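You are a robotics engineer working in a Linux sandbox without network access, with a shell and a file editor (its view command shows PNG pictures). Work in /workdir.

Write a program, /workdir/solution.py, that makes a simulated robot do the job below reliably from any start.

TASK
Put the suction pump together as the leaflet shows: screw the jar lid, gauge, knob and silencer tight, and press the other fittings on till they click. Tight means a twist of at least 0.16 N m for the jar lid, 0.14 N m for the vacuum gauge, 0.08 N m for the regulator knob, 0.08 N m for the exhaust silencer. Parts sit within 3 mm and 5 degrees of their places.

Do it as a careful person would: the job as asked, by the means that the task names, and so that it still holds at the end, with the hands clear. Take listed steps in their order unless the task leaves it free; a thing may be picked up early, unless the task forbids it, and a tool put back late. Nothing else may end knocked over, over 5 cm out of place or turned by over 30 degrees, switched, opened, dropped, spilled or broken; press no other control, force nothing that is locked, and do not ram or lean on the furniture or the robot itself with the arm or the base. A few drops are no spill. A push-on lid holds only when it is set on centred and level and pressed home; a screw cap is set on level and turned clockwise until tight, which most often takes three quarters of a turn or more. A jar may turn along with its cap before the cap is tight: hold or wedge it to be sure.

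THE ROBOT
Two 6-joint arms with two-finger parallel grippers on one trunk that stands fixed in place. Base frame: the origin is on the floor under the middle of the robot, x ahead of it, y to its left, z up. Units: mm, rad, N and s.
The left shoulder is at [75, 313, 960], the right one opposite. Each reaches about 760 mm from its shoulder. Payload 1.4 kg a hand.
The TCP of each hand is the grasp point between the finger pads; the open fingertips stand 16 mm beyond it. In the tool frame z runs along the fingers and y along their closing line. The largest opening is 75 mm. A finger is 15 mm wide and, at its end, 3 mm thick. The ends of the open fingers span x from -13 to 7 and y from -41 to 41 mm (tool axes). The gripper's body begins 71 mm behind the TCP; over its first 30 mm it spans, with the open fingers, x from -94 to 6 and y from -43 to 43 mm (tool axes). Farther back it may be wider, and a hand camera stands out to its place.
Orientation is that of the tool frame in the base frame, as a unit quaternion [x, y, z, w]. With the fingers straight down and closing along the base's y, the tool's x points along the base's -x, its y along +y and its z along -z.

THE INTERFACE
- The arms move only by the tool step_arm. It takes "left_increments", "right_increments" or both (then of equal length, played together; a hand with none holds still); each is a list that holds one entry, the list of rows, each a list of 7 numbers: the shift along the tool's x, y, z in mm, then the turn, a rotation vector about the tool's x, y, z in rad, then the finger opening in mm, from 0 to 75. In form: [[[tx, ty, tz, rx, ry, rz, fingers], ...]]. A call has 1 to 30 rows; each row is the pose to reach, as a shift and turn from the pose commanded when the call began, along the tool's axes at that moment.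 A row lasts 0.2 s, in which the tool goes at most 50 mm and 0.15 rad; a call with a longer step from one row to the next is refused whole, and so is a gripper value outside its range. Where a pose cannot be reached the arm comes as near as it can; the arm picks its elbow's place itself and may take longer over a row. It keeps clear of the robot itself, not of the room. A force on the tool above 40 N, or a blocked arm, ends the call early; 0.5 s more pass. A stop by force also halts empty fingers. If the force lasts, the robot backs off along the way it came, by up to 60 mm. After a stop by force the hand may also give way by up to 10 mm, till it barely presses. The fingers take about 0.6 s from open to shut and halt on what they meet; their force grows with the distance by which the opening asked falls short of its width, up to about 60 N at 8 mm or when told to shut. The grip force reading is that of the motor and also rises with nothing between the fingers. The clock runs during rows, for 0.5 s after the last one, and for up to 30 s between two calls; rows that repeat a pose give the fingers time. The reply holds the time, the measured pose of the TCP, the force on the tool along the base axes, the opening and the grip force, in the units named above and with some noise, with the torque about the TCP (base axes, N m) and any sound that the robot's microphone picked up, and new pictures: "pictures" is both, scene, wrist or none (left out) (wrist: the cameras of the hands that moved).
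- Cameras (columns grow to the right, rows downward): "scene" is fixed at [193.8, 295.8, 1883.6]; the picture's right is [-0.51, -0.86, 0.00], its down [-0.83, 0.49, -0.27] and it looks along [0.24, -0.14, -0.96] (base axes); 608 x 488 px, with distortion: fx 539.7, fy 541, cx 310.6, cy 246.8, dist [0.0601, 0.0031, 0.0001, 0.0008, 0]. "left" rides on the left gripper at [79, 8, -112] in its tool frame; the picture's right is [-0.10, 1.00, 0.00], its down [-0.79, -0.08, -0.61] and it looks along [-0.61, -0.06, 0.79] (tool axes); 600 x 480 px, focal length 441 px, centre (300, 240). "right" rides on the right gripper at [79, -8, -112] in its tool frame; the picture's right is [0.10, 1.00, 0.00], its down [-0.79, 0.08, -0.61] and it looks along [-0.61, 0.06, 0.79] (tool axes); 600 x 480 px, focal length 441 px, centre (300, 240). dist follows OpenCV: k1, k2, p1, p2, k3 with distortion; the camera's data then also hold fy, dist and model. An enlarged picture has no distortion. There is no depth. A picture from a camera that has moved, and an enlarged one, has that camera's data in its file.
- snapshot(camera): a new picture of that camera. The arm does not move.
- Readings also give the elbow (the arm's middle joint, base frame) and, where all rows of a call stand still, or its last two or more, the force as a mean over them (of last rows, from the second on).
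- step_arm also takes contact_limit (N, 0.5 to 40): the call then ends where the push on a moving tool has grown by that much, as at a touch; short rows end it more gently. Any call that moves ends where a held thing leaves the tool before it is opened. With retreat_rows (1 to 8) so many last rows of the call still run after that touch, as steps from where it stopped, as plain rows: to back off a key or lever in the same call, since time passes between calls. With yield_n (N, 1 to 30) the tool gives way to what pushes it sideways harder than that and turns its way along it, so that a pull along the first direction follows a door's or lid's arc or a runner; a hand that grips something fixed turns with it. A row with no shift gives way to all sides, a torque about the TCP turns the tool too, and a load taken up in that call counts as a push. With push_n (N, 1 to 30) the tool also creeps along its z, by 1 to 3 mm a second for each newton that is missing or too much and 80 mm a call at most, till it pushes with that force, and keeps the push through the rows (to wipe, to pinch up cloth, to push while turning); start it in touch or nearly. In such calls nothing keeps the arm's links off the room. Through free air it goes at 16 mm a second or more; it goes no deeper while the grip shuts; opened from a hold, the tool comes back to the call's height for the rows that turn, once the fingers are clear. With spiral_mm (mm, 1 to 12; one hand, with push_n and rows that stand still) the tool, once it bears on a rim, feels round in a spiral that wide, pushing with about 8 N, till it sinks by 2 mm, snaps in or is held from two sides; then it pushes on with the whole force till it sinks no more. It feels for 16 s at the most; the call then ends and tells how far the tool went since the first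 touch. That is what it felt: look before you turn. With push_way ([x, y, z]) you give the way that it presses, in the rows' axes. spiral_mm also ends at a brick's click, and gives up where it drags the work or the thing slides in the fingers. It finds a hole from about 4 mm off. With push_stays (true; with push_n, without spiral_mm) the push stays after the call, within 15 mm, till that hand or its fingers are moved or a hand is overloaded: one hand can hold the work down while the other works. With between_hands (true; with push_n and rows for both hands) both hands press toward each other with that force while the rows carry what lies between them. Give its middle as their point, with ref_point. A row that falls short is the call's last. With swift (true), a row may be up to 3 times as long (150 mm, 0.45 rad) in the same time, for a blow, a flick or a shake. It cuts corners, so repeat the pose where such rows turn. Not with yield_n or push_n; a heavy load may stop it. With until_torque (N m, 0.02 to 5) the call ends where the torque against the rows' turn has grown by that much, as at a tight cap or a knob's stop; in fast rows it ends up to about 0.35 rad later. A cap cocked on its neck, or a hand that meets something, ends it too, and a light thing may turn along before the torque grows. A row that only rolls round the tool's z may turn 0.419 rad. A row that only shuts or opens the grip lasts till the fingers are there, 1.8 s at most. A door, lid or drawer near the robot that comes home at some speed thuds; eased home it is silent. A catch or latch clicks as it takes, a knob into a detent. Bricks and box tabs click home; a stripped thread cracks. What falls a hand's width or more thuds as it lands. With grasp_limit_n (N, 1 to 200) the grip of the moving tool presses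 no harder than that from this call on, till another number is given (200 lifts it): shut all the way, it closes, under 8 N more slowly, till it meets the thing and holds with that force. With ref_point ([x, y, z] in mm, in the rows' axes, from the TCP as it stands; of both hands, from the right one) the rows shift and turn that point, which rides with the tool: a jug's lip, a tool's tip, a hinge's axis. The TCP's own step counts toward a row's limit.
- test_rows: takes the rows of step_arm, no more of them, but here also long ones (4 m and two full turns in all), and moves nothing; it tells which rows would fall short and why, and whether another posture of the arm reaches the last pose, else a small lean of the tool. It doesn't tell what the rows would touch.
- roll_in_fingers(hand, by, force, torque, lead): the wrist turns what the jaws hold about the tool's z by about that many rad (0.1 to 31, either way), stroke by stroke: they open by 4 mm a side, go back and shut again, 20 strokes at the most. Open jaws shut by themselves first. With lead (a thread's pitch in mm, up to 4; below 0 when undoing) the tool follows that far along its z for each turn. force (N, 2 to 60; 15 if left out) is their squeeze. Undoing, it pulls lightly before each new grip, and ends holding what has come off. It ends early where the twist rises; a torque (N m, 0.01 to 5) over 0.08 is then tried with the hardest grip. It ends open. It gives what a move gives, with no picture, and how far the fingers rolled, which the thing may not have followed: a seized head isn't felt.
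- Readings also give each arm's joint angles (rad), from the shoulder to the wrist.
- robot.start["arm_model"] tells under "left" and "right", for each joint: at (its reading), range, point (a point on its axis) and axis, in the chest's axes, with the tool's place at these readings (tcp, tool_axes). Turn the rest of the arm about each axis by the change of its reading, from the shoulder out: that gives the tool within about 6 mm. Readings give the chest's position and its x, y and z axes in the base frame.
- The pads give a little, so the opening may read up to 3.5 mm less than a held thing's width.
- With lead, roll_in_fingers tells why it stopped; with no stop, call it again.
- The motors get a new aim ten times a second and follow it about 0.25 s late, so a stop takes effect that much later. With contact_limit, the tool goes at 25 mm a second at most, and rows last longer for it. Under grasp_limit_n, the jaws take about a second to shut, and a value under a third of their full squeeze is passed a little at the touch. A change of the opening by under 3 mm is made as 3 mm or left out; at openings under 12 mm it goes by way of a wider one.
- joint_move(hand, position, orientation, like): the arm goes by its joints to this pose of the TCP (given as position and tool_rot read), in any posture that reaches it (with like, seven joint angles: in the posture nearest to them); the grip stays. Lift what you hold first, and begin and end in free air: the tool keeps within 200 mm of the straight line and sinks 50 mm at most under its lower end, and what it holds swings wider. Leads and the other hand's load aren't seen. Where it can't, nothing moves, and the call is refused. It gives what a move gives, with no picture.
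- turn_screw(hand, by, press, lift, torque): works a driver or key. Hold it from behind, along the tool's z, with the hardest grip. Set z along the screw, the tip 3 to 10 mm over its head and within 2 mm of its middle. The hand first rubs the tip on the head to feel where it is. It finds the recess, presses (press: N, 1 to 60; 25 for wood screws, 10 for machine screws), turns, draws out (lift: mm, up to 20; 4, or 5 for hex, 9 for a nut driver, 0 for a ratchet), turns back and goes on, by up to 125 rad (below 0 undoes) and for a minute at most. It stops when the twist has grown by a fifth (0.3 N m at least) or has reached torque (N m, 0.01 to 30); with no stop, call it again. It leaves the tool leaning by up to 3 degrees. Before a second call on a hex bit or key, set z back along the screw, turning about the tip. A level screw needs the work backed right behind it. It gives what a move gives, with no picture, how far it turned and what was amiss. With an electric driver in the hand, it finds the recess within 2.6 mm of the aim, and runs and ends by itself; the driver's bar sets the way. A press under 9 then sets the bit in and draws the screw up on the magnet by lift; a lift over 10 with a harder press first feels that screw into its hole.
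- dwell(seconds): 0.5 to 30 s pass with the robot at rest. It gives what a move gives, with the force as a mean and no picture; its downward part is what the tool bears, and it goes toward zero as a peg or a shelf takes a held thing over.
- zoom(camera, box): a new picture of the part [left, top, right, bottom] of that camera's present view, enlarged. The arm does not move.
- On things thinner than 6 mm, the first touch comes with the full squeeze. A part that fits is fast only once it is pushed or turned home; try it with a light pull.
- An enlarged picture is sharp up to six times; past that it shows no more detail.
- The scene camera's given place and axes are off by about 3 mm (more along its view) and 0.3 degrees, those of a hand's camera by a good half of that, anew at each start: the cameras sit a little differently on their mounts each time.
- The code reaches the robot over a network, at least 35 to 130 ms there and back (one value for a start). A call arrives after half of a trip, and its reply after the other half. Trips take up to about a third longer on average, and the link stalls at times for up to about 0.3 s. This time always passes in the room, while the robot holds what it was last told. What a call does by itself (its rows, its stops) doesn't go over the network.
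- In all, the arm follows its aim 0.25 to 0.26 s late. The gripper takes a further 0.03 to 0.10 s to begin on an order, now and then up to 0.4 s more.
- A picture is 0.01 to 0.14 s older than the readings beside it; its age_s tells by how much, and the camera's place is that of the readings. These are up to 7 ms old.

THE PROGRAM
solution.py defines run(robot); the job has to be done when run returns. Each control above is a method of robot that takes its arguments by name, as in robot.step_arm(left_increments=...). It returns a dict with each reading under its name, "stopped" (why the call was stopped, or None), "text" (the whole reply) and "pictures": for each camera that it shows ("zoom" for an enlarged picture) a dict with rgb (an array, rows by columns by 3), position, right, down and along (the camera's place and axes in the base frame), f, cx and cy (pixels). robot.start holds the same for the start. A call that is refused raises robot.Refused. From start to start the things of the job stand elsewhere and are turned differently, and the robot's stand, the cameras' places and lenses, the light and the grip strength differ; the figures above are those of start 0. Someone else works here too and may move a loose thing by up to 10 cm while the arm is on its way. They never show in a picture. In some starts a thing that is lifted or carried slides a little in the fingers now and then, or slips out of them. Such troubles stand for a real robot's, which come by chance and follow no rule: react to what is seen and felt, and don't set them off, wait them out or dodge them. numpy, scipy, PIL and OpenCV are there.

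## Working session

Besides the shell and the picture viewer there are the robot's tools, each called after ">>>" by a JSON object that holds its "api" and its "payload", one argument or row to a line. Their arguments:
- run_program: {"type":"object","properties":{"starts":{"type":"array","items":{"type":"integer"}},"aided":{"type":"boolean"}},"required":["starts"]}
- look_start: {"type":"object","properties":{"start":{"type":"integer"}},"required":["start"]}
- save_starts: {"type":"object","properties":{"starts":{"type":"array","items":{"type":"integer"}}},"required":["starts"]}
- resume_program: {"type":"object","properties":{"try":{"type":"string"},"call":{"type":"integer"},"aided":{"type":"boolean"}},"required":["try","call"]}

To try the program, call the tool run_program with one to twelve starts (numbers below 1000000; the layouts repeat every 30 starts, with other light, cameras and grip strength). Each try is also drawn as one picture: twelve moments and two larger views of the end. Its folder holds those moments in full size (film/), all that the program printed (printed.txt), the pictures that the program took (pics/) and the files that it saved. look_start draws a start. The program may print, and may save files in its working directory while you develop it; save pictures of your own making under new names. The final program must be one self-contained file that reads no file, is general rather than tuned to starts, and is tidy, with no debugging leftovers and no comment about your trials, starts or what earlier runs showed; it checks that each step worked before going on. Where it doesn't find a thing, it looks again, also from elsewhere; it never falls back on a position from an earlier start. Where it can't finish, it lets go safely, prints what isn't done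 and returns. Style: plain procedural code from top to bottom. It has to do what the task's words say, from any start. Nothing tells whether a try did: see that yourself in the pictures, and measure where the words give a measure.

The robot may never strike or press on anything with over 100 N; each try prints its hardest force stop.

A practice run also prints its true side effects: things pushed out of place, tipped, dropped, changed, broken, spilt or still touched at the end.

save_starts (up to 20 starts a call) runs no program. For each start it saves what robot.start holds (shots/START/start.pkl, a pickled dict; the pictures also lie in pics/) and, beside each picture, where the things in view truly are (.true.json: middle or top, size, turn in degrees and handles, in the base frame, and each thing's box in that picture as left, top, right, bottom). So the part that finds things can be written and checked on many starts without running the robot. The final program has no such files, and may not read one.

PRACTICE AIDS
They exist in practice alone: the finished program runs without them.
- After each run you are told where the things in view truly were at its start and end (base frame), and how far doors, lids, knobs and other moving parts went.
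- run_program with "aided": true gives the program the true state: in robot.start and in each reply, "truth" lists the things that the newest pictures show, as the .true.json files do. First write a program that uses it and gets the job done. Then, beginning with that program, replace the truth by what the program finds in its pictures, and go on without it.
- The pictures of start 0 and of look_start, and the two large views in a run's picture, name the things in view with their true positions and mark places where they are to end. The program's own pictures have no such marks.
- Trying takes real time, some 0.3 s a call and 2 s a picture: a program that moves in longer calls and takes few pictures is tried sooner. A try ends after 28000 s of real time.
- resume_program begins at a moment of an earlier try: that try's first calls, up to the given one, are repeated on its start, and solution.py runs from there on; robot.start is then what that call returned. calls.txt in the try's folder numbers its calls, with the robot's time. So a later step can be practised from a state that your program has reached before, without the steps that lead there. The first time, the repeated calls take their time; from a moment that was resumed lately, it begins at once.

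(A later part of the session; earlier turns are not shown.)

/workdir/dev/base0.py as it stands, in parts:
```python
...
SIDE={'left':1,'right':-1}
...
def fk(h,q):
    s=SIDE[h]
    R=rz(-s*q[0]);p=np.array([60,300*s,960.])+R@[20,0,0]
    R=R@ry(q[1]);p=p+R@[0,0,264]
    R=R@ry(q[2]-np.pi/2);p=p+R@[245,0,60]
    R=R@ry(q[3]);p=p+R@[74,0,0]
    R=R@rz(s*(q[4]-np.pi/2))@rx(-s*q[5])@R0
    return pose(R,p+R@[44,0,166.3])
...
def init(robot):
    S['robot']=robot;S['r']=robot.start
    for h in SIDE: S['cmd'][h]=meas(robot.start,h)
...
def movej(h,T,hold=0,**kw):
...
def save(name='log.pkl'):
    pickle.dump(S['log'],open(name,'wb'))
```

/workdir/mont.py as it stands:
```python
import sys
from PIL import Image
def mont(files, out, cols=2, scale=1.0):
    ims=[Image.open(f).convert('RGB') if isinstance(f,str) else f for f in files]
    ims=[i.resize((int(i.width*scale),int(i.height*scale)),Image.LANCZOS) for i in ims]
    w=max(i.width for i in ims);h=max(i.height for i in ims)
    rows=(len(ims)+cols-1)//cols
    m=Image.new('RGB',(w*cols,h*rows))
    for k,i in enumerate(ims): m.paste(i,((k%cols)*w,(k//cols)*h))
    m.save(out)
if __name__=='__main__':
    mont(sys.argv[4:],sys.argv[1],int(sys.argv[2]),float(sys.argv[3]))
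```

>>> {"api": "run_program", "payload": {
  "starts": [12],
  "aided": true
}}

```text
start 12: the program ran to its end; ended at 173 s after 89 calls; force stops 0; side effects: none; picture: runs/003_start12/film.png
truly, at the start (base frame, mm): pump unit middle [529.0, 104.0, 799.0], turned 84.0 degrees; collection jar middle [524.0, 505.0, 794.0], turned -88.0 degrees; float cage middle [641.0, 304.0, 764.0], turned 43.0 degrees; float ball middle [434.0, 337.0, 753.0], turned -88.0 degrees; jar gasket middle [432.0, 422.0, 756.0], turned -88.0 degrees; wand holster middle [548.0, 419.0, 786.0], turned -51.0 degrees; suction wand middle [553.0, -285.0, 813.0], turned -90.0 degrees; jar lid middle [424.0, 502.0, 764.0], turned -88.0 degrees; patient elbow middle [337.0, 360.0, 757.0], turned -88.0 degrees; bacteria filter middle [505.0, -131.0, 767.0], turned -87.0 degrees; link pipe middle [582.0, -256.0, 766.0], turned 179.0 degrees; vacuum gauge middle [484.0, -212.0, 759.0], turned -57.0 degrees; regulator knob middle [414.0, -263.0, 758.0], turned 171.0 degrees; exhaust silencer middle [574.0, -299.0, 757.0], turned 148.0 degrees; carrying handle middle [318.0, -312.0, 775.0], turned 11.0 degrees; jar tray middle [437.0, 422.0, 752.0], turned -88.0 degrees
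truly, at the end (base frame, mm): pump unit middle [529.0, 104.0, 799.0], turned 84.0 degrees; collection jar middle [524.0, 505.0, 794.0], turned -88.0 degrees; float cage middle [641.0, 304.0, 764.0], turned 43.0 degrees; float ball middle [434.0, 337.0, 753.0], turned -88.0 degrees; jar gasket middle [432.0, 422.0, 756.0], turned -88.0 degrees; suction wand middle [553.0, -285.0, 813.0], turned -90.0 degrees; patient elbow middle [337.0, 360.0, 757.0], turned -88.0 degrees; bacteria filter middle [505.0, -131.0, 767.0], turned -87.0 degrees; link pipe middle [582.0, -256.0, 766.0], turned 179.0 degrees; vacuum gauge middle [484.0, -212.0, 759.0], turned -57.0 degrees; regulator knob middle [414.0, -263.0, 758.0], turned 171.0 degrees; exhaust silencer middle [574.0, -299.0, 757.0], turned 148.0 degrees; carrying handle middle [318.0, -312.0, 775.0], turned 11.0 degrees; jar tray middle [437.0, 422.0, 752.0], turned -88.0 degrees; fittings tray middle [453.0, -200.0, 762.0], turned -90.0 degrees; suction pump leaflet middle [809.0, 120.0, 873.0], turned -92.0 degrees
7.926] [3.7, -0.4, 0.9] [0.07, 0.04, 0.01]
1 [430. 338. 950.] [430.  338.2 944.4] [  2.531  23.631 -10.679   8.456  10.204   7.531] [3.5, 0.3, 1.4] [0.03, 0.02, 0.03]
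1 [430. 337. 950.] [429.8 337.9 944. ] [ 2.135 24.048 -9.333  8.693 10.204  5.135] [3.7, -0.1, 1.6] [0.01, 0.08, -0.04]
1 [430. 336. 950.] [429.9 337.8 944. ] [-0.262 24.453 -9.969  8.924 10.204  2.738] [3.2, 0.7, 1.5] [-0.04, 0.05, 0.02]
1 [430. 334. 950.] [429.9 336.5 944. ] [ -2.058  25.23  -11.189   9.366  10.204  -2.058] [4.8, 0.6, 1.0] [0.01, 0.06, -0.02]
1 [430. 332. 950.] [429.3 335.8 943.5] [-4.859 25.963 -8.338  9.782 10.204 -4.859] [3.1, 1.1, 1.1] [0.01, 0.03, -0.01]
1 [430. 330. 950.] [429.3 334.5 943.4] [-6.663 26.651 -9.416  8.172 10.204 -9.663] [4.1, -0.3, 1.6] [-0.01, 0.02, -0.01]
2 [430. 330. 951.] [429.1 334.2 942.6] [-6.663 26.488 -2.194  4.113 10.204 -9.663] [3.7, 0.0, 1.2] [0.0, -0.01, -0.03]
2 [430. 330. 952.] [429.  334.  942.7] [-6.663 26.307  2.058  0.042 10.204 -9.663] [3.5, 0.7, 0.7] [0.0, 0.0, -0.04]
2 [430. 330. 953.] [428.4 333.8 942.6] [-4.663 26.105  6.342 -2.04  10.204 -9.663] [0.5, 0.2, -0.1] [0.04, 0.02, -0.01]
2 [430. 330. 954.] [428.3 333.7 942.7] [-4.663 25.884 10.657 -6.134 10.204 -9.663] [1.1, 0.5, -1.3] [0.06, -0.05, -0.04]
2 [430. 330. 956.] [428.3 333.1 942.9] [ -2.663  25.383  19.384 -13.36   10.204  -9.663] [0.5, -0.1, -1.0] [-0.01, -0.04, 0.0]
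2 [430. 330. 958.] [427.5 333.  943.8] [ -2.663  22.801  26.242 -15.636  10.204  -9.663] [-0.7, 0.6, -1.1] [0.0, -0.01, -0.06]
2 [430. 330. 960.] [427.9 333.2 947.3] [ -2.663  22.136  20.234 -11.963  10.204  -9.663] [0.0, 0.2, -1.6] [0.03, -0.04, -0.02]
2 [430. 330. 959.] [427.5 333.1 947.3] [-2.663 22.479 15.721 -5.793 10.204 -9.663] [-0.2, -0.1, -1.0] [0.02, -0.05, -0.01]
2 [430. 330. 958.] [427.6 333.4 947.3] [-4.663 22.801 11.242 -3.636 10.204 -9.663] [1.4, 0.6, -0.8] [0.01, 0.02, 0.02]
2 [430. 330. 957.] [427.9 333.3 947.3] [-4.663 23.102  6.797  0.509 10.204 -9.663] [1.5, 0.8, -0.3] [0.03, 0.03, -0.01]
2 [430. 330. 956.] [428.  333.2 947.2] [-2.663 25.383  2.384  4.64  10.204 -9.663] [1.2, 1.1, 0.3] [0.0, 0.04, -0.01]
2 [430. 330. 954.] [428.4 333.3 947.1] [-2.663 25.884 -6.343 10.866 10.204 -9.663] [3.9, 0.8, -0.2] [0.01, 0.03, -0.04]
2 [430. 330. 952.] [429.3 333.4 946.6] [ -4.663  26.307 -13.942  14.042  10.204  -9.663] [3.8, -0.2, 2.3] [-0.01, -0.01, -0.03]
2 [430. 330. 950.] [428.9 333.6 944.4] [ -4.663  26.651 -13.416  15.172  10.204  -9.663] [4.5, 1.0, 0.5] [0.0, 0.02, -0.04]
111.62962818145752
```

```bash
cd /workdir; ls runs/002*; cat runs/002*/printed.txt | sed 's/  */ /g'
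```

```text
ls: cannot access 'runs/002*': No such file or directory
cat: 'runs/002*/printed.txt': No such file or directory
```

```bash
cd /workdir; ls runs runs/003*; cat runs/003*/printed.txt | sed 's/  */ /g' | cut -c1-190| sed -n '1,14p;25,33p;48,88p'; P=runs/003_start12/pics; ls $P | grep png | tr '\n' ' '; python3 mont.py v/a.png 3 1 $P/00[1-6]_left.png
```

```text
runs:
001_start0
003_start12

runs/003_start12:
calls.txt
film
film.png
log.pkl
pics
printed.txt
solution.py
/workdir/runs/003_start12 True 2
[0.055 0.534 0.151] [0.001 0.001 0. 0.001 0. 0.001]
left 1 3.2 1.9 [0.206 0.805 0.92 1.194 1.295 0.508] [ 8.801 -41.845 51.804 -1.555 20.706 -10.714] [-10.022 1.889 3.604] [ 0.092 -0.307 0.142] [-4.4, 1.4, -1.1]
left 2 5.6 3.5 [0.436 0.624 1.035 1.275 1.726 1.57 ] [ -3.142 12.616 13.67 -26.677 -16.209 -17.311] [ 2.174 -2.251 -8.728] [-0.035 -0.142 0.364] [4.4, -2.5, 1.9]
left 3 8.8 5.6 [ 0.2 0.603 0.984 1.309 1.295 -0.121] [ 1.931 28.614 17.774 -10.382 18.779 15.779] [ 0.145 1.288 -16.618] [-0.002 0.255 -0.15 ] [-0.7, -1.1, -1.7]
left 4 10.7 7.1 [0.246 0.551 1.237 1.034 1.388 0.611] [ -8.723 24.784 3.561 8.234 -15.626 -20.646] [ -3. 2.939 -11.456] [ 0.46 -0.088 0.106] [3.8, -0.5, 1.1]
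left 5 13.7 9.1 [ 0.801 0.468 1.331 1.105 2.19 -0.085] [ -4.581 34.837 -20.331 -12.47 -26.256 15.158] [ 4.266 -6.974 -10.457] [-0.356 -0.252 -0.378] [2.6, -3.1, 0.8]
left 6 16.5 10.8 [0.449 0.099 1.69 0.861 1.671 0.585] [ 8.455 26.656 -18.09 19.936 15.388 -13.849] [ 0.005 -0.326 -5.123] [ 0.024 0.175 -0.247] [2.6, -1.7, 1.2]
left 7 20.5 13.0 [ 0.422 0.239 1.465 1.009 1.594 -1.474] [ 7.082 -17.307 24.267 -17.574 11.52 19.575] [-2.612 0.343 1.521] [-0.27 -0.376 -1.055] [-3.2, 0.4, -1.7]
left 8 22.3 14.2 [ 0.384 0.577 0.926 1.384 1.523 -1.92 ] [ 2.752 -20.402 13.022 -7.334 13.442 11.696] [-1.856 1.431 5.792] [0.215 0.436 0.319] [-5.4, 1.6, -2.8]
left 9 27.9 17.4 [0.044 0.545 1.229 1.167 1.077 0.926] [ 4.931 13.905 -17.615 15.977 20.628 -17.047] [-0.152 1.399 -3.451] [ 0.113 -0.379 -0.216] [3.3, -0.2, 1.1]
left 10 31.1 19.5 [ 0.389 0.633 1.012 1.208 1.567 -0.122] [ -1.809 -25.946 19.418 -10.553 -14.046 16.466] [-2.759 -1.075 5.736] [ 0.261 -0.325 0.299] [-5.2, 0.9, -1.8]
left 11 32.5 20.7 [ 0.226 0.523 1.206 1.091 1.304 -0.201] [ -6.46 28.587 -12.374 11.662 16.727 13.754] [ 1.771 4.658 -8.841] [-0.321 0.115 -0.385] [3.5, -2.0, 2.0]
left 12 36.4 22.9 [0.337 0.278 1.445 1.053 1.503 1.921] [ -6.79 26.001 -9.849 9.895 -11.984 -16.701] [ 1.337 0.912 -7.713] [-0.38 -0.386 -0.427] [4.0, -2.0, 1.4]
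[ 0.029 0.081 -0.18 ] [-0.001 -0.001 -0. 0. -0.001 -0.001]
right 1 73.1 47.1 [0.864 0.669 0.923 1.131 1.845 1.906] [ 0.156 -17.795 13.779 19.316 -18.615 -14.034] [-8.016 -3.684 1.726] [0.329 0.021 0.106] [-3.1, -3.5, -2.1]
right 2 77.5 50.0 [ 0.571 0.851 0.59 1.278 1.324 -0.696] [ 4.638 -16.578 4.687 -7.481 17.533 14.128] [0.211 0.3 7.277] [-0.054 -0.271 -0.108] [-4.6, -2.9, -2.2]
right 3 81.1 52.2 [ 1.047 0.73 1.159 0.818 2.181 -1.818] [ -5.388 38.229 -23.37 19.684 -25.552 13.008] [ 0.492 1.127 -17.242] [0.298 0.028 0.52 ] [1.4, 4.5, -0.4]
right 4 83.3 54.1 [ 0.948 0.74 1.136 0.748 1.987 -1.195] [ 6.935 37.857 -9.673 26.999 17.193 -13.122] [ -2.632 -2.151 -16.383] [-0.433 -0.044 -0.293] [0.1, 1.9, -0.6]
right 5 87.7 56.9 [0.486 0.802 0.908 0.977 1.18 0.611] [ 3.688 19.993 10.038 -12.404 22.809 -14.284] [ 1.416 -0.843 -14.235] [ 0.162 -0.422 -0.303] [-2.1, -0.2, -0.9]
right 6 91.3 59.3 [ 0.669 0.683 0.926 1.044 1.476 -1.006] [ -9.38 35.89 11.314 -18.178 -16.754 12.538] [ 3.439 -0.493 -21.117] [-0.506 0.476 0.204] [1.3, 0.6, -1.0]
right 7 93.1 60.6 [ 0.902 0.733 0.797 1.179 1.91 -0.531] [ -3.055 -15.831 0.656 -6.186 -19.891 -14.428] [-0.199 1.802 6.447] [ 0.131 -0.366 0.265] [-2.6, -4.4, -2.1]
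right 8 96.8 63.3 [0.842 0.817 0.892 0.994 1.956 1.336] [ 9.803 -18.357 -25.438 24.118 -17.378 -11.306] [-6.067 4.974 15.987] [-0.405 0.26 -0.131] [0.5, 1.1, 1.7]
t: 134.0
left_position: [271.1, 460.7, 997.0]
left_tool_rot: [-0.014, 1.0, 0.003, -0.016]
left_wrist_force: [2.6, 0.4, 2.0]
left_mean force: [2.75, 1.24, 1.15]
left_moment: [0.0, 0.02, 0.05]
left_opening: 75.1
left_grip_force: 0.1
left_joint angles: [-0.553, 0.136, 0.0, 1.618, 1.41, 1.593, -0.525]
left_elbow: [107.9, 328.9, 1222.0]
right_position: [502.9, 6.9, 979.8]
right_tool_rot: [0.83, -0.509, 0.015, -0.227]
right_wrist_force: [-1.4, -0.8, -2.3]
right_mean force: [-0.31, 0.31, -1.35]
right_moment: [0.01, -0.03, 0.0]
right_opening: 75.1
right_grip_force: 0.0
right_joint angles: [0.644, 0.723, 0.0, 0.901, 1.079, 1.435, -1.367]
right_elbow: [215.9, -182.8, 1158.1]
right joints allow a turn about the tool's z of: [0.698, -0.524]
chest position: [-0.0, -0.0, 960.1]
chest axes: [[1.0, 0.0, 0.0], [0.0, 1.0, 0.0], [0.0, 0.0, 1.0]]
0 [431. 330. 950.] [429.6 332.1 950.3] [ 0.164 6.047 -8.191 12.552 10.204 -14.836] [-4.3, -1.2, -0.8] [0.03, 0.05, -0.03]
0 [432. 330. 950.] [429.6 332.4 950.4] [ -1.009 1.42 -0.912 9.899 10.204 -15.009] [-3.3, 0.2, -0.8] [0.0, 0.01, -0.03]
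0 [433. 330. 950.] [429.7 332.6 950.7] [ -1.181 -3.231 5.425 7.213 10.204 -15.181] [-4.1, -0.4, -0.8] [0.01, 0.01, -0.03]
0 [434. 330. 950.] [429.7 332.2 950.8] [ -1.353 -7.906 12.819 4.494 10.204 -14.353] [-3.8, -0.2, -1.0] [0.03, 0.0, -0.05]
0 [436. 330. 950.] [432.4 332.4 952.7] [ -0.693 -17.333 16.787 -1.047 10.204 -14.693] [-4.3, -0.1, -0.6] [0.05, 0.0, -0.04]
0 [438. 330. 950.] [434. 332.3 952.8] [ -1.029 -23.866 25.003 -6.73 10.204 -15.029] [-4.4, -0.6, -2.9] [0.02, -0.02, -0.04]
0 [440. 330. 950.] [438.1 332.3 952.2] [ -1.363 -20.511 23.48 -12.562 10.204 -15.363] [-5.1, -0.4, -1.9] [0.05, -0.01, -0.01]
0 [439. 330. 950.] [438. 332.7 952.3] [ -1.197 -15.674 15.708 -7.627 10.204 -13.197] [-2.7, -1.2, -1.2] [0.01, -0.04, -0.04]
0 [438. 330. 950.] [438.1 332.6 952.4] [ -1.029 -10.866 6.003 -4.73 10.204 -13.029] [-0.4, -0.4, -0.3] [0.03, 0.02, -0.05]
0 [437. 330. 950.] [438.3 332.2 952.5] [ -0.861 -6.085 -1.637 -3.87 10.204 -12.861] [-0.6, 0.0, 0.7] [0.04, 0.01, -0.03]
0 [436. 330. 950.] [438.3 332.1 952.5] [ -0.693 -1.333 -9.213 -1.047 10.204 -12.693] [0.1, -0.5, -0.4] [0.03, -0.03, -0.03]
0 [434. 330. 950.] [438.3 331.8 952.4] [ 1.647 8.094 -24.181 4.494 10.204 -10.353] [2.3, 1.1, 0.9] [0.01, 0.0, -0.02]
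0 [432. 330. 950.] [435.4 331.7 950.1] [ 1.991 17.42 -26.912 9.899 10.204 -10.009] [2.4, -0.1, 1.1] [0.01, 0.01, -0.07]
0 [430. 330. 950.] [432. 332.1 947. ] [ 0.337 26.651 -27.416 15.172 10.204 -9.663] [3.5, 0.1, 1.6] [0.03, 0.02, -0.03]
1 [430. 331. 950.] [431.7 332.6 946.7] [ 1.74 26.313 -24.886 14.98 10.204 -7.26 ] [4.0, 1.8, 1.0] [0.04, 0.02, -0.01]
1 [430. 332. 950.] [430.3 332.6 944.6] [ 4.141 25.963 -14.338 10.782 10.204 -4.859] [3.6, -0.3, 0.8] [0.04, 0.01, 0.0]
1 [430. 333. 950.] [430.1 332.9 944.6] [ 4.542 25.602 -13.772 12.577 10.204 -4.458] [1.8, -0.3, 0.4] [0.04, 0.02, -0.01]
1 [430. 334. 950.] [430.1 333.1 944.6] [ 6.942 25.23 -13.189 12.366 10.204 -2.058] [1.6, -0.8, -0.3] [0.03, 0.06, -0.01]
1 [430. 336. 950.] [429.8 334.7 944.5] [ 7.738 24.453 -11.969 11.924 10.204 2.738] [2.5, -0.1, 0.6] [0.05, -0.01, 0.03]
000_left.png 000_right.png 000_scene.png 001_left.png 002_left.png 004_left.png 005_left.png 007_left.png 008_left.png 010_left.png 011_left.png 013_left.png 015_left.png 016_left.png 017_left.png 019_left.png 020_left.png 021_left.png 023_left.png 024_left.png 025_left.png 027_left.png 028_left.png 030_left.png 031_left.png 034_right.png 036_right.png 037_right.png 039_right.png 040_right.png 042_right.png 043_right.png 045_right.png 046_right.png 048_right.png 050_right.png 051_right.png 052_right.png 054_right.png 055_right.png 056_right.png 058_right.png 059_right.png 060_right.png 062_right.png 063_right.png 064_right.png 
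```

View /workdir/v/a.png

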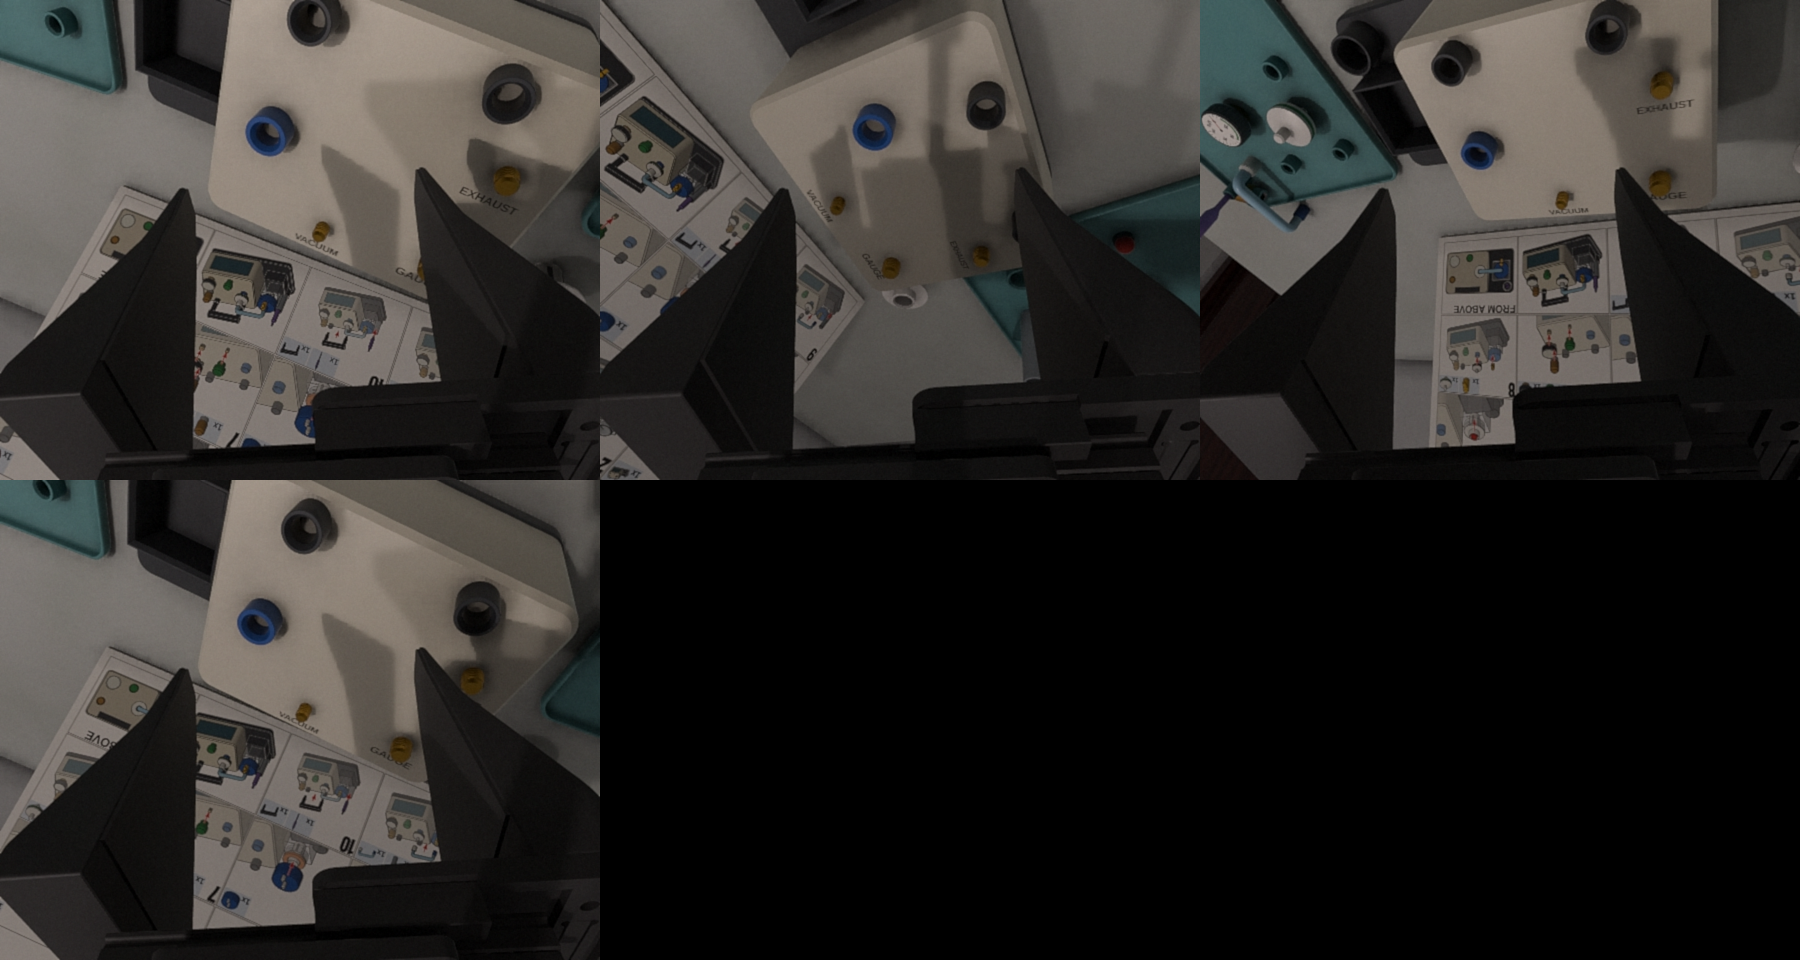

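```bash
cd /workdir; cat > solution.py <<'EOF'
import sys; sys.path.insert(0,'/workdir/dev')
from base0 import *
def run(robot):
    init(robot)
    out={}
    for h in SIDE:
        movej(h,fk(h,np.array([-0.3,-0.3,1.3,1.4,1.57,0])))
    r=robot.snapshot(camera='scene')
    out['scene']=r
    for t in r['truth']:
        b=t['box'];cx=(b[0]+b[2])/2;cy=(b[1]+b[3])/2;w=max(b[2]-b[0],(b[3]-b[1])*1.25,80)*0.56
        z=robot.zoom(camera='scene',box=[int(max(0,cx-w)),int(max(0,cy-w*.8)),int(min(608,cx+w)),int(min(488,cy+w*.8))])
        out[t['name']]=(t,z['pictures']['zoom'])
    pickle.dump(out,open('z.pkl','wb'))
EOF
```

```text
(no output)
```

>>> {"api": "run_program", "payload": {
  "starts": [0,4,10,19],
  "aided": true
}}

```text
start 0: the program crashed; ended at 4 s after 3 calls; force stops 0; side effects: none; picture: runs/004_start0/film.png
truly, at the start (base frame, mm): pump unit middle [487.0, 197.0, 799.0], turned 84.0 degrees; collection jar middle [541.0, 573.0, 794.0], turned -91.0 degrees; float cage middle [619.0, 381.0, 764.0], turned 95.0 degrees; float ball middle [444.0, 409.0, 753.0], turned -91.0 degrees; jar gasket middle [445.0, 494.0, 756.0], turned -91.0 degrees; wand holster middle [625.0, 528.0, 783.0], turned -80.0 degrees; suction wand middle [534.0, -198.0, 813.0], turned -91.0 degrees; jar lid middle [441.0, 574.0, 764.0], turned -91.0 degrees; patient elbow middle [348.0, 435.0, 757.0], turned -91.0 degrees; bacteria filter middle [440.0, -27.0, 768.0], turned -91.0 degrees; link pipe middle [335.0, -83.0, 768.0], turned -90.0 degrees; vacuum gauge middle [431.0, -126.0, 759.0], turned -71.0 degrees; regulator knob middle [408.0, -216.0, 758.0], turned 30.0 degrees; exhaust silencer middle [373.0, -70.0, 756.0], turned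 -84.0 degrees; carrying handle middle [570.0, -99.0, 775.0], turned 161.0 degrees; jar tray middle [450.0, 494.0, 752.0], turned -91.0 degrees
truly, at the end (base frame, mm): pump unit middle [487.0, 197.0, 799.0], turned 84.0 degrees; collection jar middle [541.0, 573.0, 794.0], turned -91.0 degrees; float cage middle [619.0, 381.0, 764.0], turned 95.0 degrees; float ball middle [444.0, 409.0, 753.0], turned -91.0 degrees; jar gasket middle [445.0, 494.0, 756.0], turned -91.0 degrees; wand holster middle [625.0, 528.0, 783.0], turned -80.0 degrees; suction wand middle [534.0, -198.0, 813.0], turned -91.0 degrees; jar lid middle [441.0, 574.0, 764.0], turned -91.0 degrees; patient elbow middle [348.0, 435.0, 757.0], turned -91.0 degrees; bacteria filter middle [440.0, -27.0, 768.0], turned -91.0 degrees; link pipe middle [335.0, -83.0, 768.0], turned -90.0 degrees; vacuum gauge middle [431.0, -126.0, 759.0], turned -71.0 degrees; regulator knob middle [408.0, -216.0, 758.0], turned 30.0 degrees; exhaust silencer middle [373.0, -70.0, 756.0], turned -84.0 degrees; carrying handle middle [570.0, -99.0, 775.0], turned 161.0 degrees
Traceback (most recent call last):
  File "solution.py", line 11, in run
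    b=t['box'];cx=(b[0]+b[2])/2;cy=(b[1]+b[3])/2;w=max(b[2]-b[0],(b[3]-b[1])*1.25,80)*0.56
      ~^^^^^^^
KeyError: 'box'

start 4: the program crashed; ended at 4 s after 3 calls; force stops 0; side effects: none; picture: runs/004_start4/film.png
truly, at the start (base frame, mm): pump unit middle [524.0, -1.0, 799.0], turned -12.0 degrees; collection jar middle [594.0, 403.0, 794.0], turned -99.0 degrees; float ball middle [474.0, 255.0, 753.0], turned -99.0 degrees; jar gasket middle [488.0, 339.0, 756.0], turned -99.0 degrees; wand holster middle [595.0, 296.0, 786.0], turned -11.0 degrees; suction wand middle [553.0, -385.0, 813.0], turned -90.0 degrees; jar lid middle [496.0, 419.0, 764.0], turned -99.0 degrees; patient elbow middle [383.0, 296.0, 757.0], turned -99.0 degrees; bacteria filter middle [458.0, -215.0, 768.0], turned -90.0 degrees; link pipe middle [355.0, -230.0, 752.0], turned -31.0 degrees; vacuum gauge middle [495.0, -306.0, 759.0], turned 158.0 degrees; regulator knob middle [333.0, -390.0, 758.0], turned 81.0 degrees; exhaust silencer middle [414.0, -408.0, 757.0], turned 84.0 degrees; carrying handle middle [577.0, -336.0, 766.0], turned -67.0 degrees; fittings tray middle [453.0, -300.0, 762.0], turned -90.0 degrees; jar tray middle [493.0, 338.0, 752.0], turned -99.0 degrees
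truly, at the end (base frame, mm): pump unit middle [524.0, -1.0, 799.0], turned -12.0 degrees; collection jar middle [594.0, 403.0, 794.0], turned -99.0 degrees; float ball middle [474.0, 255.0, 753.0], turned -99.0 degrees; jar gasket middle [488.0, 339.0, 756.0], turned -99.0 degrees; wand holster middle [595.0, 296.0, 786.0], turned -11.0 degrees; suction wand middle [553.0, -385.0, 813.0], turned -90.0 degrees; jar lid middle [496.0, 419.0, 764.0], turned -99.0 degrees; patient elbow middle [383.0, 296.0, 757.0], turned -99.0 degrees; bacteria filter middle [458.0, -215.0, 768.0], turned -90.0 degrees; link pipe middle [355.0, -230.0, 752.0], turned -31.0 degrees; vacuum gauge middle [495.0, -306.0, 759.0], turned 158.0 degrees; regulator knob middle [333.0, -390.0, 758.0], turned 81.0 degrees; exhaust silencer middle [414.0, -408.0, 757.0], turned 84.0 degrees; carrying handle middle [577.0, -336.0, 766.0], turned -67.0 degrees
Traceback (most recent call last):
  File "solution.py", line 11, in run
    b=t['box'];cx=(b[0]+b[2])/2;cy=(b[1]+b[3])/2;w=max(b[2]-b[0],(b[3]-b[1])*1.25,80)*0.56
      ~^^^^^^^
KeyError: 'box'

start 10: the program crashed; ended at 4 s after 3 calls; force stops 0; side effects: none; picture: runs/004_start10/film.png
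truly, at the start (base frame, mm): pump unit middle [507.0, 21.0, 799.0], turned -164.0 degrees; collection jar middle [521.0, 344.0, 794.0], turned -158.0 degrees; float cage middle [637.0, 393.0, 764.0], turned -87.0 degrees; float ball middle [435.0, 231.0, 753.0], turned -91.0 degrees; jar gasket middle [437.0, 316.0, 756.0], turned -91.0 degrees; wand holster middle [700.0, 325.0, 783.0], turned 39.0 degrees; suction wand middle [553.0, -335.0, 813.0], turned -90.0 degrees; jar lid middle [433.0, 396.0, 764.0], turned -91.0 degrees; patient elbow middle [339.0, 258.0, 757.0], turned -91.0 degrees; bacteria filter middle [411.0, -368.0, 767.0], turned 149.0 degrees; link pipe middle [378.0, -251.0, 752.0], turned 48.0 degrees; vacuum gauge middle [490.0, -305.0, 759.0], turned -96.0 degrees; regulator knob middle [510.0, -230.0, 758.0], turned 105.0 degrees; exhaust silencer middle [391.0, -159.0, 756.0], turned 62.0 degrees; carrying handle middle [553.0, -205.0, 777.0], turned -90.0 degrees; jar tray middle [442.0, 316.0, 752.0], turned -91.0 degrees
truly, at the end (base frame, mm): pump unit middle [507.0, 21.0, 799.0], turned -164.0 degrees; collection jar middle [521.0, 344.0, 794.0], turned -158.0 degrees; float cage middle [637.0, 393.0, 764.0], turned -87.0 degrees; float ball middle [435.0, 231.0, 753.0], turned -91.0 degrees; jar gasket middle [437.0, 316.0, 756.0], turned -91.0 degrees; wand holster middle [700.0, 325.0, 783.0], turned 39.0 degrees; suction wand middle [553.0, -335.0, 813.0], turned -90.0 degrees; jar lid middle [433.0, 396.0, 764.0], turned -91.0 degrees; patient elbow middle [339.0, 258.0, 757.0], turned -91.0 degrees; bacteria filter middle [411.0, -368.0, 767.0], turned 149.0 degrees; link pipe middle [378.0, -251.0, 752.0], turned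 48.0 degrees; vacuum gauge middle [490.0, -305.0, 759.0], turned -96.0 degrees; regulator knob middle [510.0, -230.0, 758.0], turned 105.0 degrees; exhaust silencer middle [391.0, -159.0, 756.0], turned 62.0 degrees; carrying handle middle [553.0, -205.0, 777.0], turned -90.0 degrees
Traceback (most recent call last):
  File "solution.py", line 11, in run
    b=t['box'];cx=(b[0]+b[2])/2;cy=(b[1]+b[3])/2;w=max(b[2]-b[0],(b[3]-b[1])*1.25,80)*0.56
      ~^^^^^^^
KeyError: 'box'

start 19: the program crashed; ended at 4 s after 3 calls; force stops 0; side effects: none; picture: runs/004_start19/film.png
truly, at the start (base frame, mm): pump unit middle [445.0, 160.0, 799.0], turned -83.0 degrees; collection jar middle [486.0, 523.0, 794.0], turned 106.0 degrees; float cage middle [602.0, 365.0, 764.0], turned 37.0 degrees; float ball middle [384.0, 365.0, 753.0], turned -90.0 degrees; jar gasket middle [383.0, 450.0, 756.0], turned -90.0 degrees; wand holster middle [589.0, 489.0, 783.0], turned 105.0 degrees; suction wand middle [480.0, -253.0, 813.0], turned -97.0 degrees; jar lid middle [378.0, 530.0, 764.0], turned -90.0 degrees; patient elbow middle [287.0, 390.0, 757.0], turned -90.0 degrees; bacteria filter middle [445.0, -66.0, 767.0], turned -6.0 degrees; link pipe middle [302.0, -132.0, 752.0], turned 123.0 degrees; vacuum gauge middle [283.0, -231.0, 759.0], turned 162.0 degrees; regulator knob middle [382.0, -267.0, 758.0], turned -157.0 degrees; exhaust silencer middle [490.0, -215.0, 756.0], turned 43.0 degrees; carrying handle middle [496.0, -124.0, 777.0], turned -97.0 degrees; fittings tray middle [391.0, -156.0, 762.0], turned -97.0 degrees
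truly, at the end (base frame, mm): pump unit middle [445.0, 160.0, 799.0], turned -83.0 degrees; collection jar middle [486.0, 523.0, 794.0], turned 106.0 degrees; float cage middle [602.0, 365.0, 764.0], turned 37.0 degrees; float ball middle [384.0, 365.0, 753.0], turned -90.0 degrees; jar gasket middle [383.0, 450.0, 756.0], turned -90.0 degrees; wand holster middle [589.0, 489.0, 783.0], turned 105.0 degrees; suction wand middle [480.0, -253.0, 813.0], turned -97.0 degrees; jar lid middle [378.0, 530.0, 764.0], turned -90.0 degrees; patient elbow middle [287.0, 390.0, 757.0], turned -90.0 degrees; bacteria filter middle [445.0, -66.0, 767.0], turned -6.0 degrees; link pipe middle [302.0, -132.0, 752.0], turned 123.0 degrees; vacuum gauge middle [283.0, -231.0, 759.0], turned 162.0 degrees; regulator knob middle [382.0, -267.0, 758.0], turned -157.0 degrees; exhaust silencer middle [490.0, -215.0, 756.0], turned 43.0 degrees; carrying handle middle [496.0, -124.0, 777.0], turned -97.0 degrees
Traceback (most recent call last):
  File "solution.py", line 11, in run
    b=t['box'];cx=(b[0]+b[2])/2;cy=(b[1]+b[3])/2;w=max(b[2]-b[0],(b[3]-b[1])*1.25,80)*0.56
      ~^^^^^^^
KeyError: 'box'
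```

```bash
cd /workdir; ls -l --time-style=full-iso runs/*/z.pkl runs/*/solution.py
```

```text
-rw-r--r-- 1 agent agent  531 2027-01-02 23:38:58.727612074 +0000 runs/001_start0/solution.py
-rw-r--r-- 1 agent agent 4785 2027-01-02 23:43:12.244545414 +0000 runs/003_start12/solution.py
-rw-r--r-- 1 agent agent  574 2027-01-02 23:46:30.082937242 +0000 runs/004_start0/solution.py
-rw-r--r-- 1 agent agent  574 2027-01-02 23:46:35.660555331 +0000 runs/004_start10/solution.py
-rw-r--r-- 1 agent agent  574 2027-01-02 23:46:36.030493231 +0000 runs/004_start19/solution.py
-rw-r--r-- 1 agent agent  574 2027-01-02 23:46:30.382355097 +0000 runs/004_start4/solution.pyls: cannot access 'runs/*/z.pkl': No such file or directory
```

```bash
cd /workdir; cat > solution.py <<'EOF'
import sys; sys.path.insert(0,'/workdir/dev')
from base0 import *
def run(robot):
    init(robot)
    out={}
    for h in SIDE:
        movej(h,fk(h,np.array([-0.3,-0.3,1.3,1.4,1.57,0])))
    r=robot.snapshot(camera='scene')
    out['scene']=r;c=r['pictures']['scene']
    for t in r['truth']:
        d=np.array(t['centre'])-c['position'];z=d@c['along'];u=d@c['right']/z;v=d@c['down']/z
        k=c.get('dist',[0,0]);rr=u*u+v*v;g=1+k[0]*rr+k[1]*rr*rr
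        cx=c['cx']+c['f']*u*g;cy=c['cy']+c['f']*v*g;w=max(np.linalg.norm(t['size'])*c['f']/z,80)*0.56
        z=robot.zoom(camera='scene',box=[int(max(0,cx-w)),int(max(0,cy-w*.8)),int(min(608,cx+w)),int(min(488,cy+w*.8))])
        out[t['name']]=(t,z['pictures']['zoom'])
    pickle.dump(out,open('z.pkl','wb'))
EOF
```

```text
(no output)
```

>>> {"api": "run_program", "payload": {
  "starts": [0,10,19],
  "aided": true
}}

```text
start 0: the program ran to its end; ended at 5 s after 18 calls; force stops 0; side effects: none; picture: runs/005_start0/film.png
truly, at the start (base frame, mm): pump unit middle [487.0, 197.0, 799.0], turned 84.0 degrees; collection jar middle [541.0, 573.0, 794.0], turned -91.0 degrees; float cage middle [619.0, 381.0, 764.0], turned 95.0 degrees; float ball middle [444.0, 409.0, 753.0], turned -91.0 degrees; jar gasket middle [445.0, 494.0, 756.0], turned -91.0 degrees; wand holster middle [625.0, 528.0, 783.0], turned -80.0 degrees; suction wand middle [534.0, -198.0, 813.0], turned -91.0 degrees; jar lid middle [441.0, 574.0, 764.0], turned -91.0 degrees; patient elbow middle [348.0, 435.0, 757.0], turned -91.0 degrees; bacteria filter middle [440.0, -27.0, 768.0], turned -91.0 degrees; link pipe middle [335.0, -83.0, 768.0], turned -90.0 degrees; vacuum gauge middle [431.0, -126.0, 759.0], turned -71.0 degrees; regulator knob middle [408.0, -216.0, 758.0], turned 30.0 degrees; exhaust silencer middle [373.0, -70.0, 756.0], turned -84.0 degrees; carrying handle middle [570.0, -99.0, 775.0], turned 161.0 degrees; jar tray middle [450.0, 494.0, 752.0], turned -91.0 degrees
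truly, at the end (base frame, mm): pump unit middle [487.0, 197.0, 799.0], turned 84.0 degrees; collection jar middle [541.0, 573.0, 794.0], turned -91.0 degrees; float cage middle [619.0, 381.0, 764.0], turned 95.0 degrees; float ball middle [444.0, 409.0, 753.0], turned -91.0 degrees; jar gasket middle [445.0, 494.0, 756.0], turned -91.0 degrees; wand holster middle [625.0, 528.0, 783.0], turned -80.0 degrees; suction wand middle [534.0, -198.0, 813.0], turned -91.0 degrees; jar lid middle [441.0, 574.0, 764.0], turned -91.0 degrees; patient elbow middle [348.0, 435.0, 757.0], turned -91.0 degrees; bacteria filter middle [440.0, -27.0, 768.0], turned -91.0 degrees; link pipe middle [335.0, -83.0, 768.0], turned -90.0 degrees; vacuum gauge middle [431.0, -126.0, 759.0], turned -71.0 degrees; regulator knob middle [408.0, -216.0, 758.0], turned 30.0 degrees; exhaust silencer middle [373.0, -70.0, 756.0], turned -84.0 degrees; carrying handle middle [570.0, -99.0, 775.0], turned 161.0 degrees

start 10: the program ran to its end; ended at 4 s after 18 calls; force stops 0; side effects: none; picture: runs/005_start10/film.png
truly, at the start (base frame, mm): pump unit middle [507.0, 21.0, 799.0], turned -164.0 degrees; collection jar middle [521.0, 344.0, 794.0], turned -158.0 degrees; float cage middle [637.0, 393.0, 764.0], turned -87.0 degrees; float ball middle [435.0, 231.0, 753.0], turned -91.0 degrees; jar gasket middle [437.0, 316.0, 756.0], turned -91.0 degrees; wand holster middle [700.0, 325.0, 783.0], turned 39.0 degrees; suction wand middle [553.0, -335.0, 813.0], turned -90.0 degrees; jar lid middle [433.0, 396.0, 764.0], turned -91.0 degrees; patient elbow middle [339.0, 258.0, 757.0], turned -91.0 degrees; bacteria filter middle [411.0, -368.0, 767.0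], turned 149.0 degrees; link pipe middle [378.0, -251.0, 752.0], turned 48.0 degrees; vacuum gauge middle [490.0, -305.0, 759.0], turned -96.0 degrees; regulator knob middle [510.0, -230.0, 758.0], turned 105.0 degrees; exhaust silencer middle [391.0, -159.0, 756.0], turned 62.0 degrees; carrying handle middle [553.0, -205.0, 777.0], turned -90.0 degrees; jar tray middle [442.0, 316.0, 752.0], turned -91.0 degrees
truly, at the end (base frame, mm): pump unit middle [507.0, 21.0, 799.0], turned -164.0 degrees; collection jar middle [521.0, 344.0, 794.0], turned -158.0 degrees; float cage middle [637.0, 393.0, 764.0], turned -87.0 degrees; float ball middle [435.0, 231.0, 753.0], turned -91.0 degrees; jar gasket middle [437.0, 316.0, 756.0], turned -91.0 degrees; wand holster middle [700.0, 325.0, 783.0], turned 39.0 degrees; suction wand middle [553.0, -335.0, 813.0], turned -90.0 degrees; jar lid middle [433.0, 396.0, 764.0], turned -91.0 degrees; patient elbow middle [339.0, 258.0, 757.0], turned -91.0 degrees; bacteria filter middle [411.0, -368.0, 767.0], turned 149.0 degrees; link pipe middle [378.0, -251.0, 752.0], turned 48.0 degrees; vacuum gauge middle [490.0, -305.0, 759.0], turned -96.0 degrees; regulator knob middle [510.0, -230.0, 758.0], turned 105.0 degrees; exhaust silencer middle [391.0, -159.0, 756.0], turned 62.0 degrees; carrying handle middle [553.0, -205.0, 777.0], turned -90.0 degrees

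start 19: the program ran to its end; ended at 5 s after 18 calls; force stops 0; side effects: none; picture: runs/005_start19/film.png
truly, at the start (base frame, mm): pump unit middle [445.0, 160.0, 799.0], turned -83.0 degrees; collection jar middle [486.0, 523.0, 794.0], turned 106.0 degrees; float cage middle [602.0, 365.0, 764.0], turned 37.0 degrees; float ball middle [384.0, 365.0, 753.0], turned -90.0 degrees; jar gasket middle [383.0, 450.0, 756.0], turned -90.0 degrees; wand holster middle [589.0, 489.0, 783.0], turned 105.0 degrees; suction wand middle [480.0, -253.0, 813.0], turned -97.0 degrees; jar lid middle [378.0, 530.0, 764.0], turned -90.0 degrees; patient elbow middle [287.0, 390.0, 757.0], turned -90.0 degrees; bacteria filter middle [445.0, -66.0, 767.0], turned -6.0 degrees; link pipe middle [302.0, -132.0, 752.0], turned 123.0 degrees; vacuum gauge middle [283.0, -231.0, 759.0], turned 162.0 degrees; regulator knob middle [382.0, -267.0, 758.0], turned -157.0 degrees; exhaust silencer middle [490.0, -215.0, 756.0], turned 43.0 degrees; carrying handle middle [496.0, -124.0, 777.0], turned -97.0 degrees; fittings tray middle [391.0, -156.0, 762.0], turned -97.0 degrees
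truly, at the end (base frame, mm): pump unit middle [445.0, 160.0, 799.0], turned -83.0 degrees; collection jar middle [486.0, 523.0, 794.0], turned 106.0 degrees; float cage middle [602.0, 365.0, 764.0], turned 37.0 degrees; float ball middle [384.0, 365.0, 753.0], turned -90.0 degrees; jar gasket middle [383.0, 450.0, 756.0], turned -90.0 degrees; wand holster middle [589.0, 489.0, 783.0], turned 105.0 degrees; suction wand middle [480.0, -253.0, 813.0], turned -97.0 degrees; jar lid middle [378.0, 530.0, 764.0], turned -90.0 degrees; patient elbow middle [287.0, 390.0, 757.0], turned -90.0 degrees; bacteria filter middle [445.0, -66.0, 767.0], turned -6.0 degrees; link pipe middle [302.0, -132.0, 752.0], turned 123.0 degrees; vacuum gauge middle [283.0, -231.0, 759.0], turned 162.0 degrees; regulator knob middle [382.0, -267.0, 758.0], turned -157.0 degrees; exhaust silencer middle [490.0, -215.0, 756.0], turned 43.0 degrees; carrying handle middle [496.0, -124.0, 777.0], turned -97.0 degrees
```

```bash
cd /workdir; cat > dev/rect.py <<'EOF'
import pickle,numpy as np,cv2,sys
from PIL import Image
def proj(c,P):
    d=P-c['position'];z=d@c['along'];return np.stack([c['cx']+c['f']*(d@c['right'])/z,c['cy']+c['f']*(d@c['down'])/z],-1)
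def rect(c,o,ex,ey,xr,yr,s=6,gain=1.8,step=10):
    xs=np.arange(xr[0]*s,xr[1]*s)/s;ys=np.arange(yr[1]*s,yr[0]*s,-1)/s
    P=np.array(o)+xs[None,:,None]*np.array(ex)+ys[:,None,None]*np.array(ey)
    uv=proj(c,P).astype(np.float32)-0.5
    im=cv2.remap(c['rgb'],uv[...,0],uv[...,1],cv2.INTER_CUBIC)
    im=np.clip(255*(im/255.*gain)**0.8,0,255).astype(np.uint8)
    g=im.copy()
    for x in range(int(np.ceil(xr[0]/step)*step),int(xr[1]),step):
        X=int((x-xr[0])*s);cv2.line(g,(X,0),(X,im.shape[0]),(255,255,0),1)
    for y in range(int(np.ceil(yr[0]/step)*step),int(yr[1]),step):
        Y=int((yr[1]-y)*s);cv2.line(g,(0,Y),(im.shape[1],Y),(255,255,0),1)
    im=cv2.addWeighted(im,0.75,g,0.25,0)
    for x in range(int(np.ceil(xr[0]/step)*step),int(xr[1]),step): cv2.putText(im,str(x),(int((x-xr[0])*s)+1,10),0,0.33,(255,0,0))
    for y in range(int(np.ceil(yr[0]/step)*step),int(yr[1]),step): cv2.putText(im,str(y),(0,int((yr[1]-y)*s)-1),0,0.33,(255,0,0))
    return im
def side(z,name,s=6):
    t,c=z[name];o=np.array(t['centre']);o[2]=t['foot_top_z'][0]
    d=o-c['position'];el=np.degrees(np.arctan2(-d[2],np.hypot(*d[:2])));d[2]=0;d/=np.linalg.norm(d);ex=np.cross(d,[0,0,1])
    w=np.hypot(*t['size'][:2])/2+6
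    im=rect(c,o,ex,[0,0,1],(-w,w),(-15,t['size'][2]+15),s)
    print(name,t['size'],'yaw',t['yaw'],'el',round(el,1))
    return im
def hcat(ims):
    h=max(i.shape[0] for i in ims)
    return np.hstack([np.pad(i,((h-i.shape[0],0),(0,4),(0,0))) for i in ims])
def vcat(ims):
    h=max(i.shape[1] for i in ims)
    return np.vstack([np.pad(i,((0,4),(0,h-i.shape[1]),(0,0))) for i in ims])
EOF
python3 - <<'EOF'
import sys;sys.path.insert(0,'dev')
from rect import *
z=pickle.load(open('runs/005_start10/z.pkl','rb'));z2=pickle.load(open('runs/005_start19/z.pkl','rb'))
a=hcat([side(z,n,7) for n in ['bacteria filter','vacuum gauge','regulator knob','patient elbow']])
b=hcat([side(z2,n,5) for n in ['collection jar','float cage','wand holster','jar lid']]+[side(z,'suction wand',5)])
Image.fromarray(vcat([a,b])).save('v/a.png')
EOF
```

```text
bacteria filter [44.0, 44.0, 46.0] yaw 149.0 el 31.7
vacuum gauge [44.0, 44.0, 30.0] yaw -96.0 el 28.0
regulator knob [28.0, 28.0, 28.0] yaw 105.0 el 25.4
patient elbow [14.0, 27.0, 26.0] yaw -91.0 el 16.7
collection jar [56.0, 56.0, 100.0] yaw 106.0 el 22.2
float cage [48.0, 48.0, 48.0] yaw 37.0 el 24.9
wand holster [24.0, 24.0, 85.0] yaw 105.0 el 22.8
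jar lid [58.0, 58.0, 40.0] yaw -90.0 el 22.1
suction wand [15.0, 15.0, 138.0] yaw -90.0 el 27.8
```

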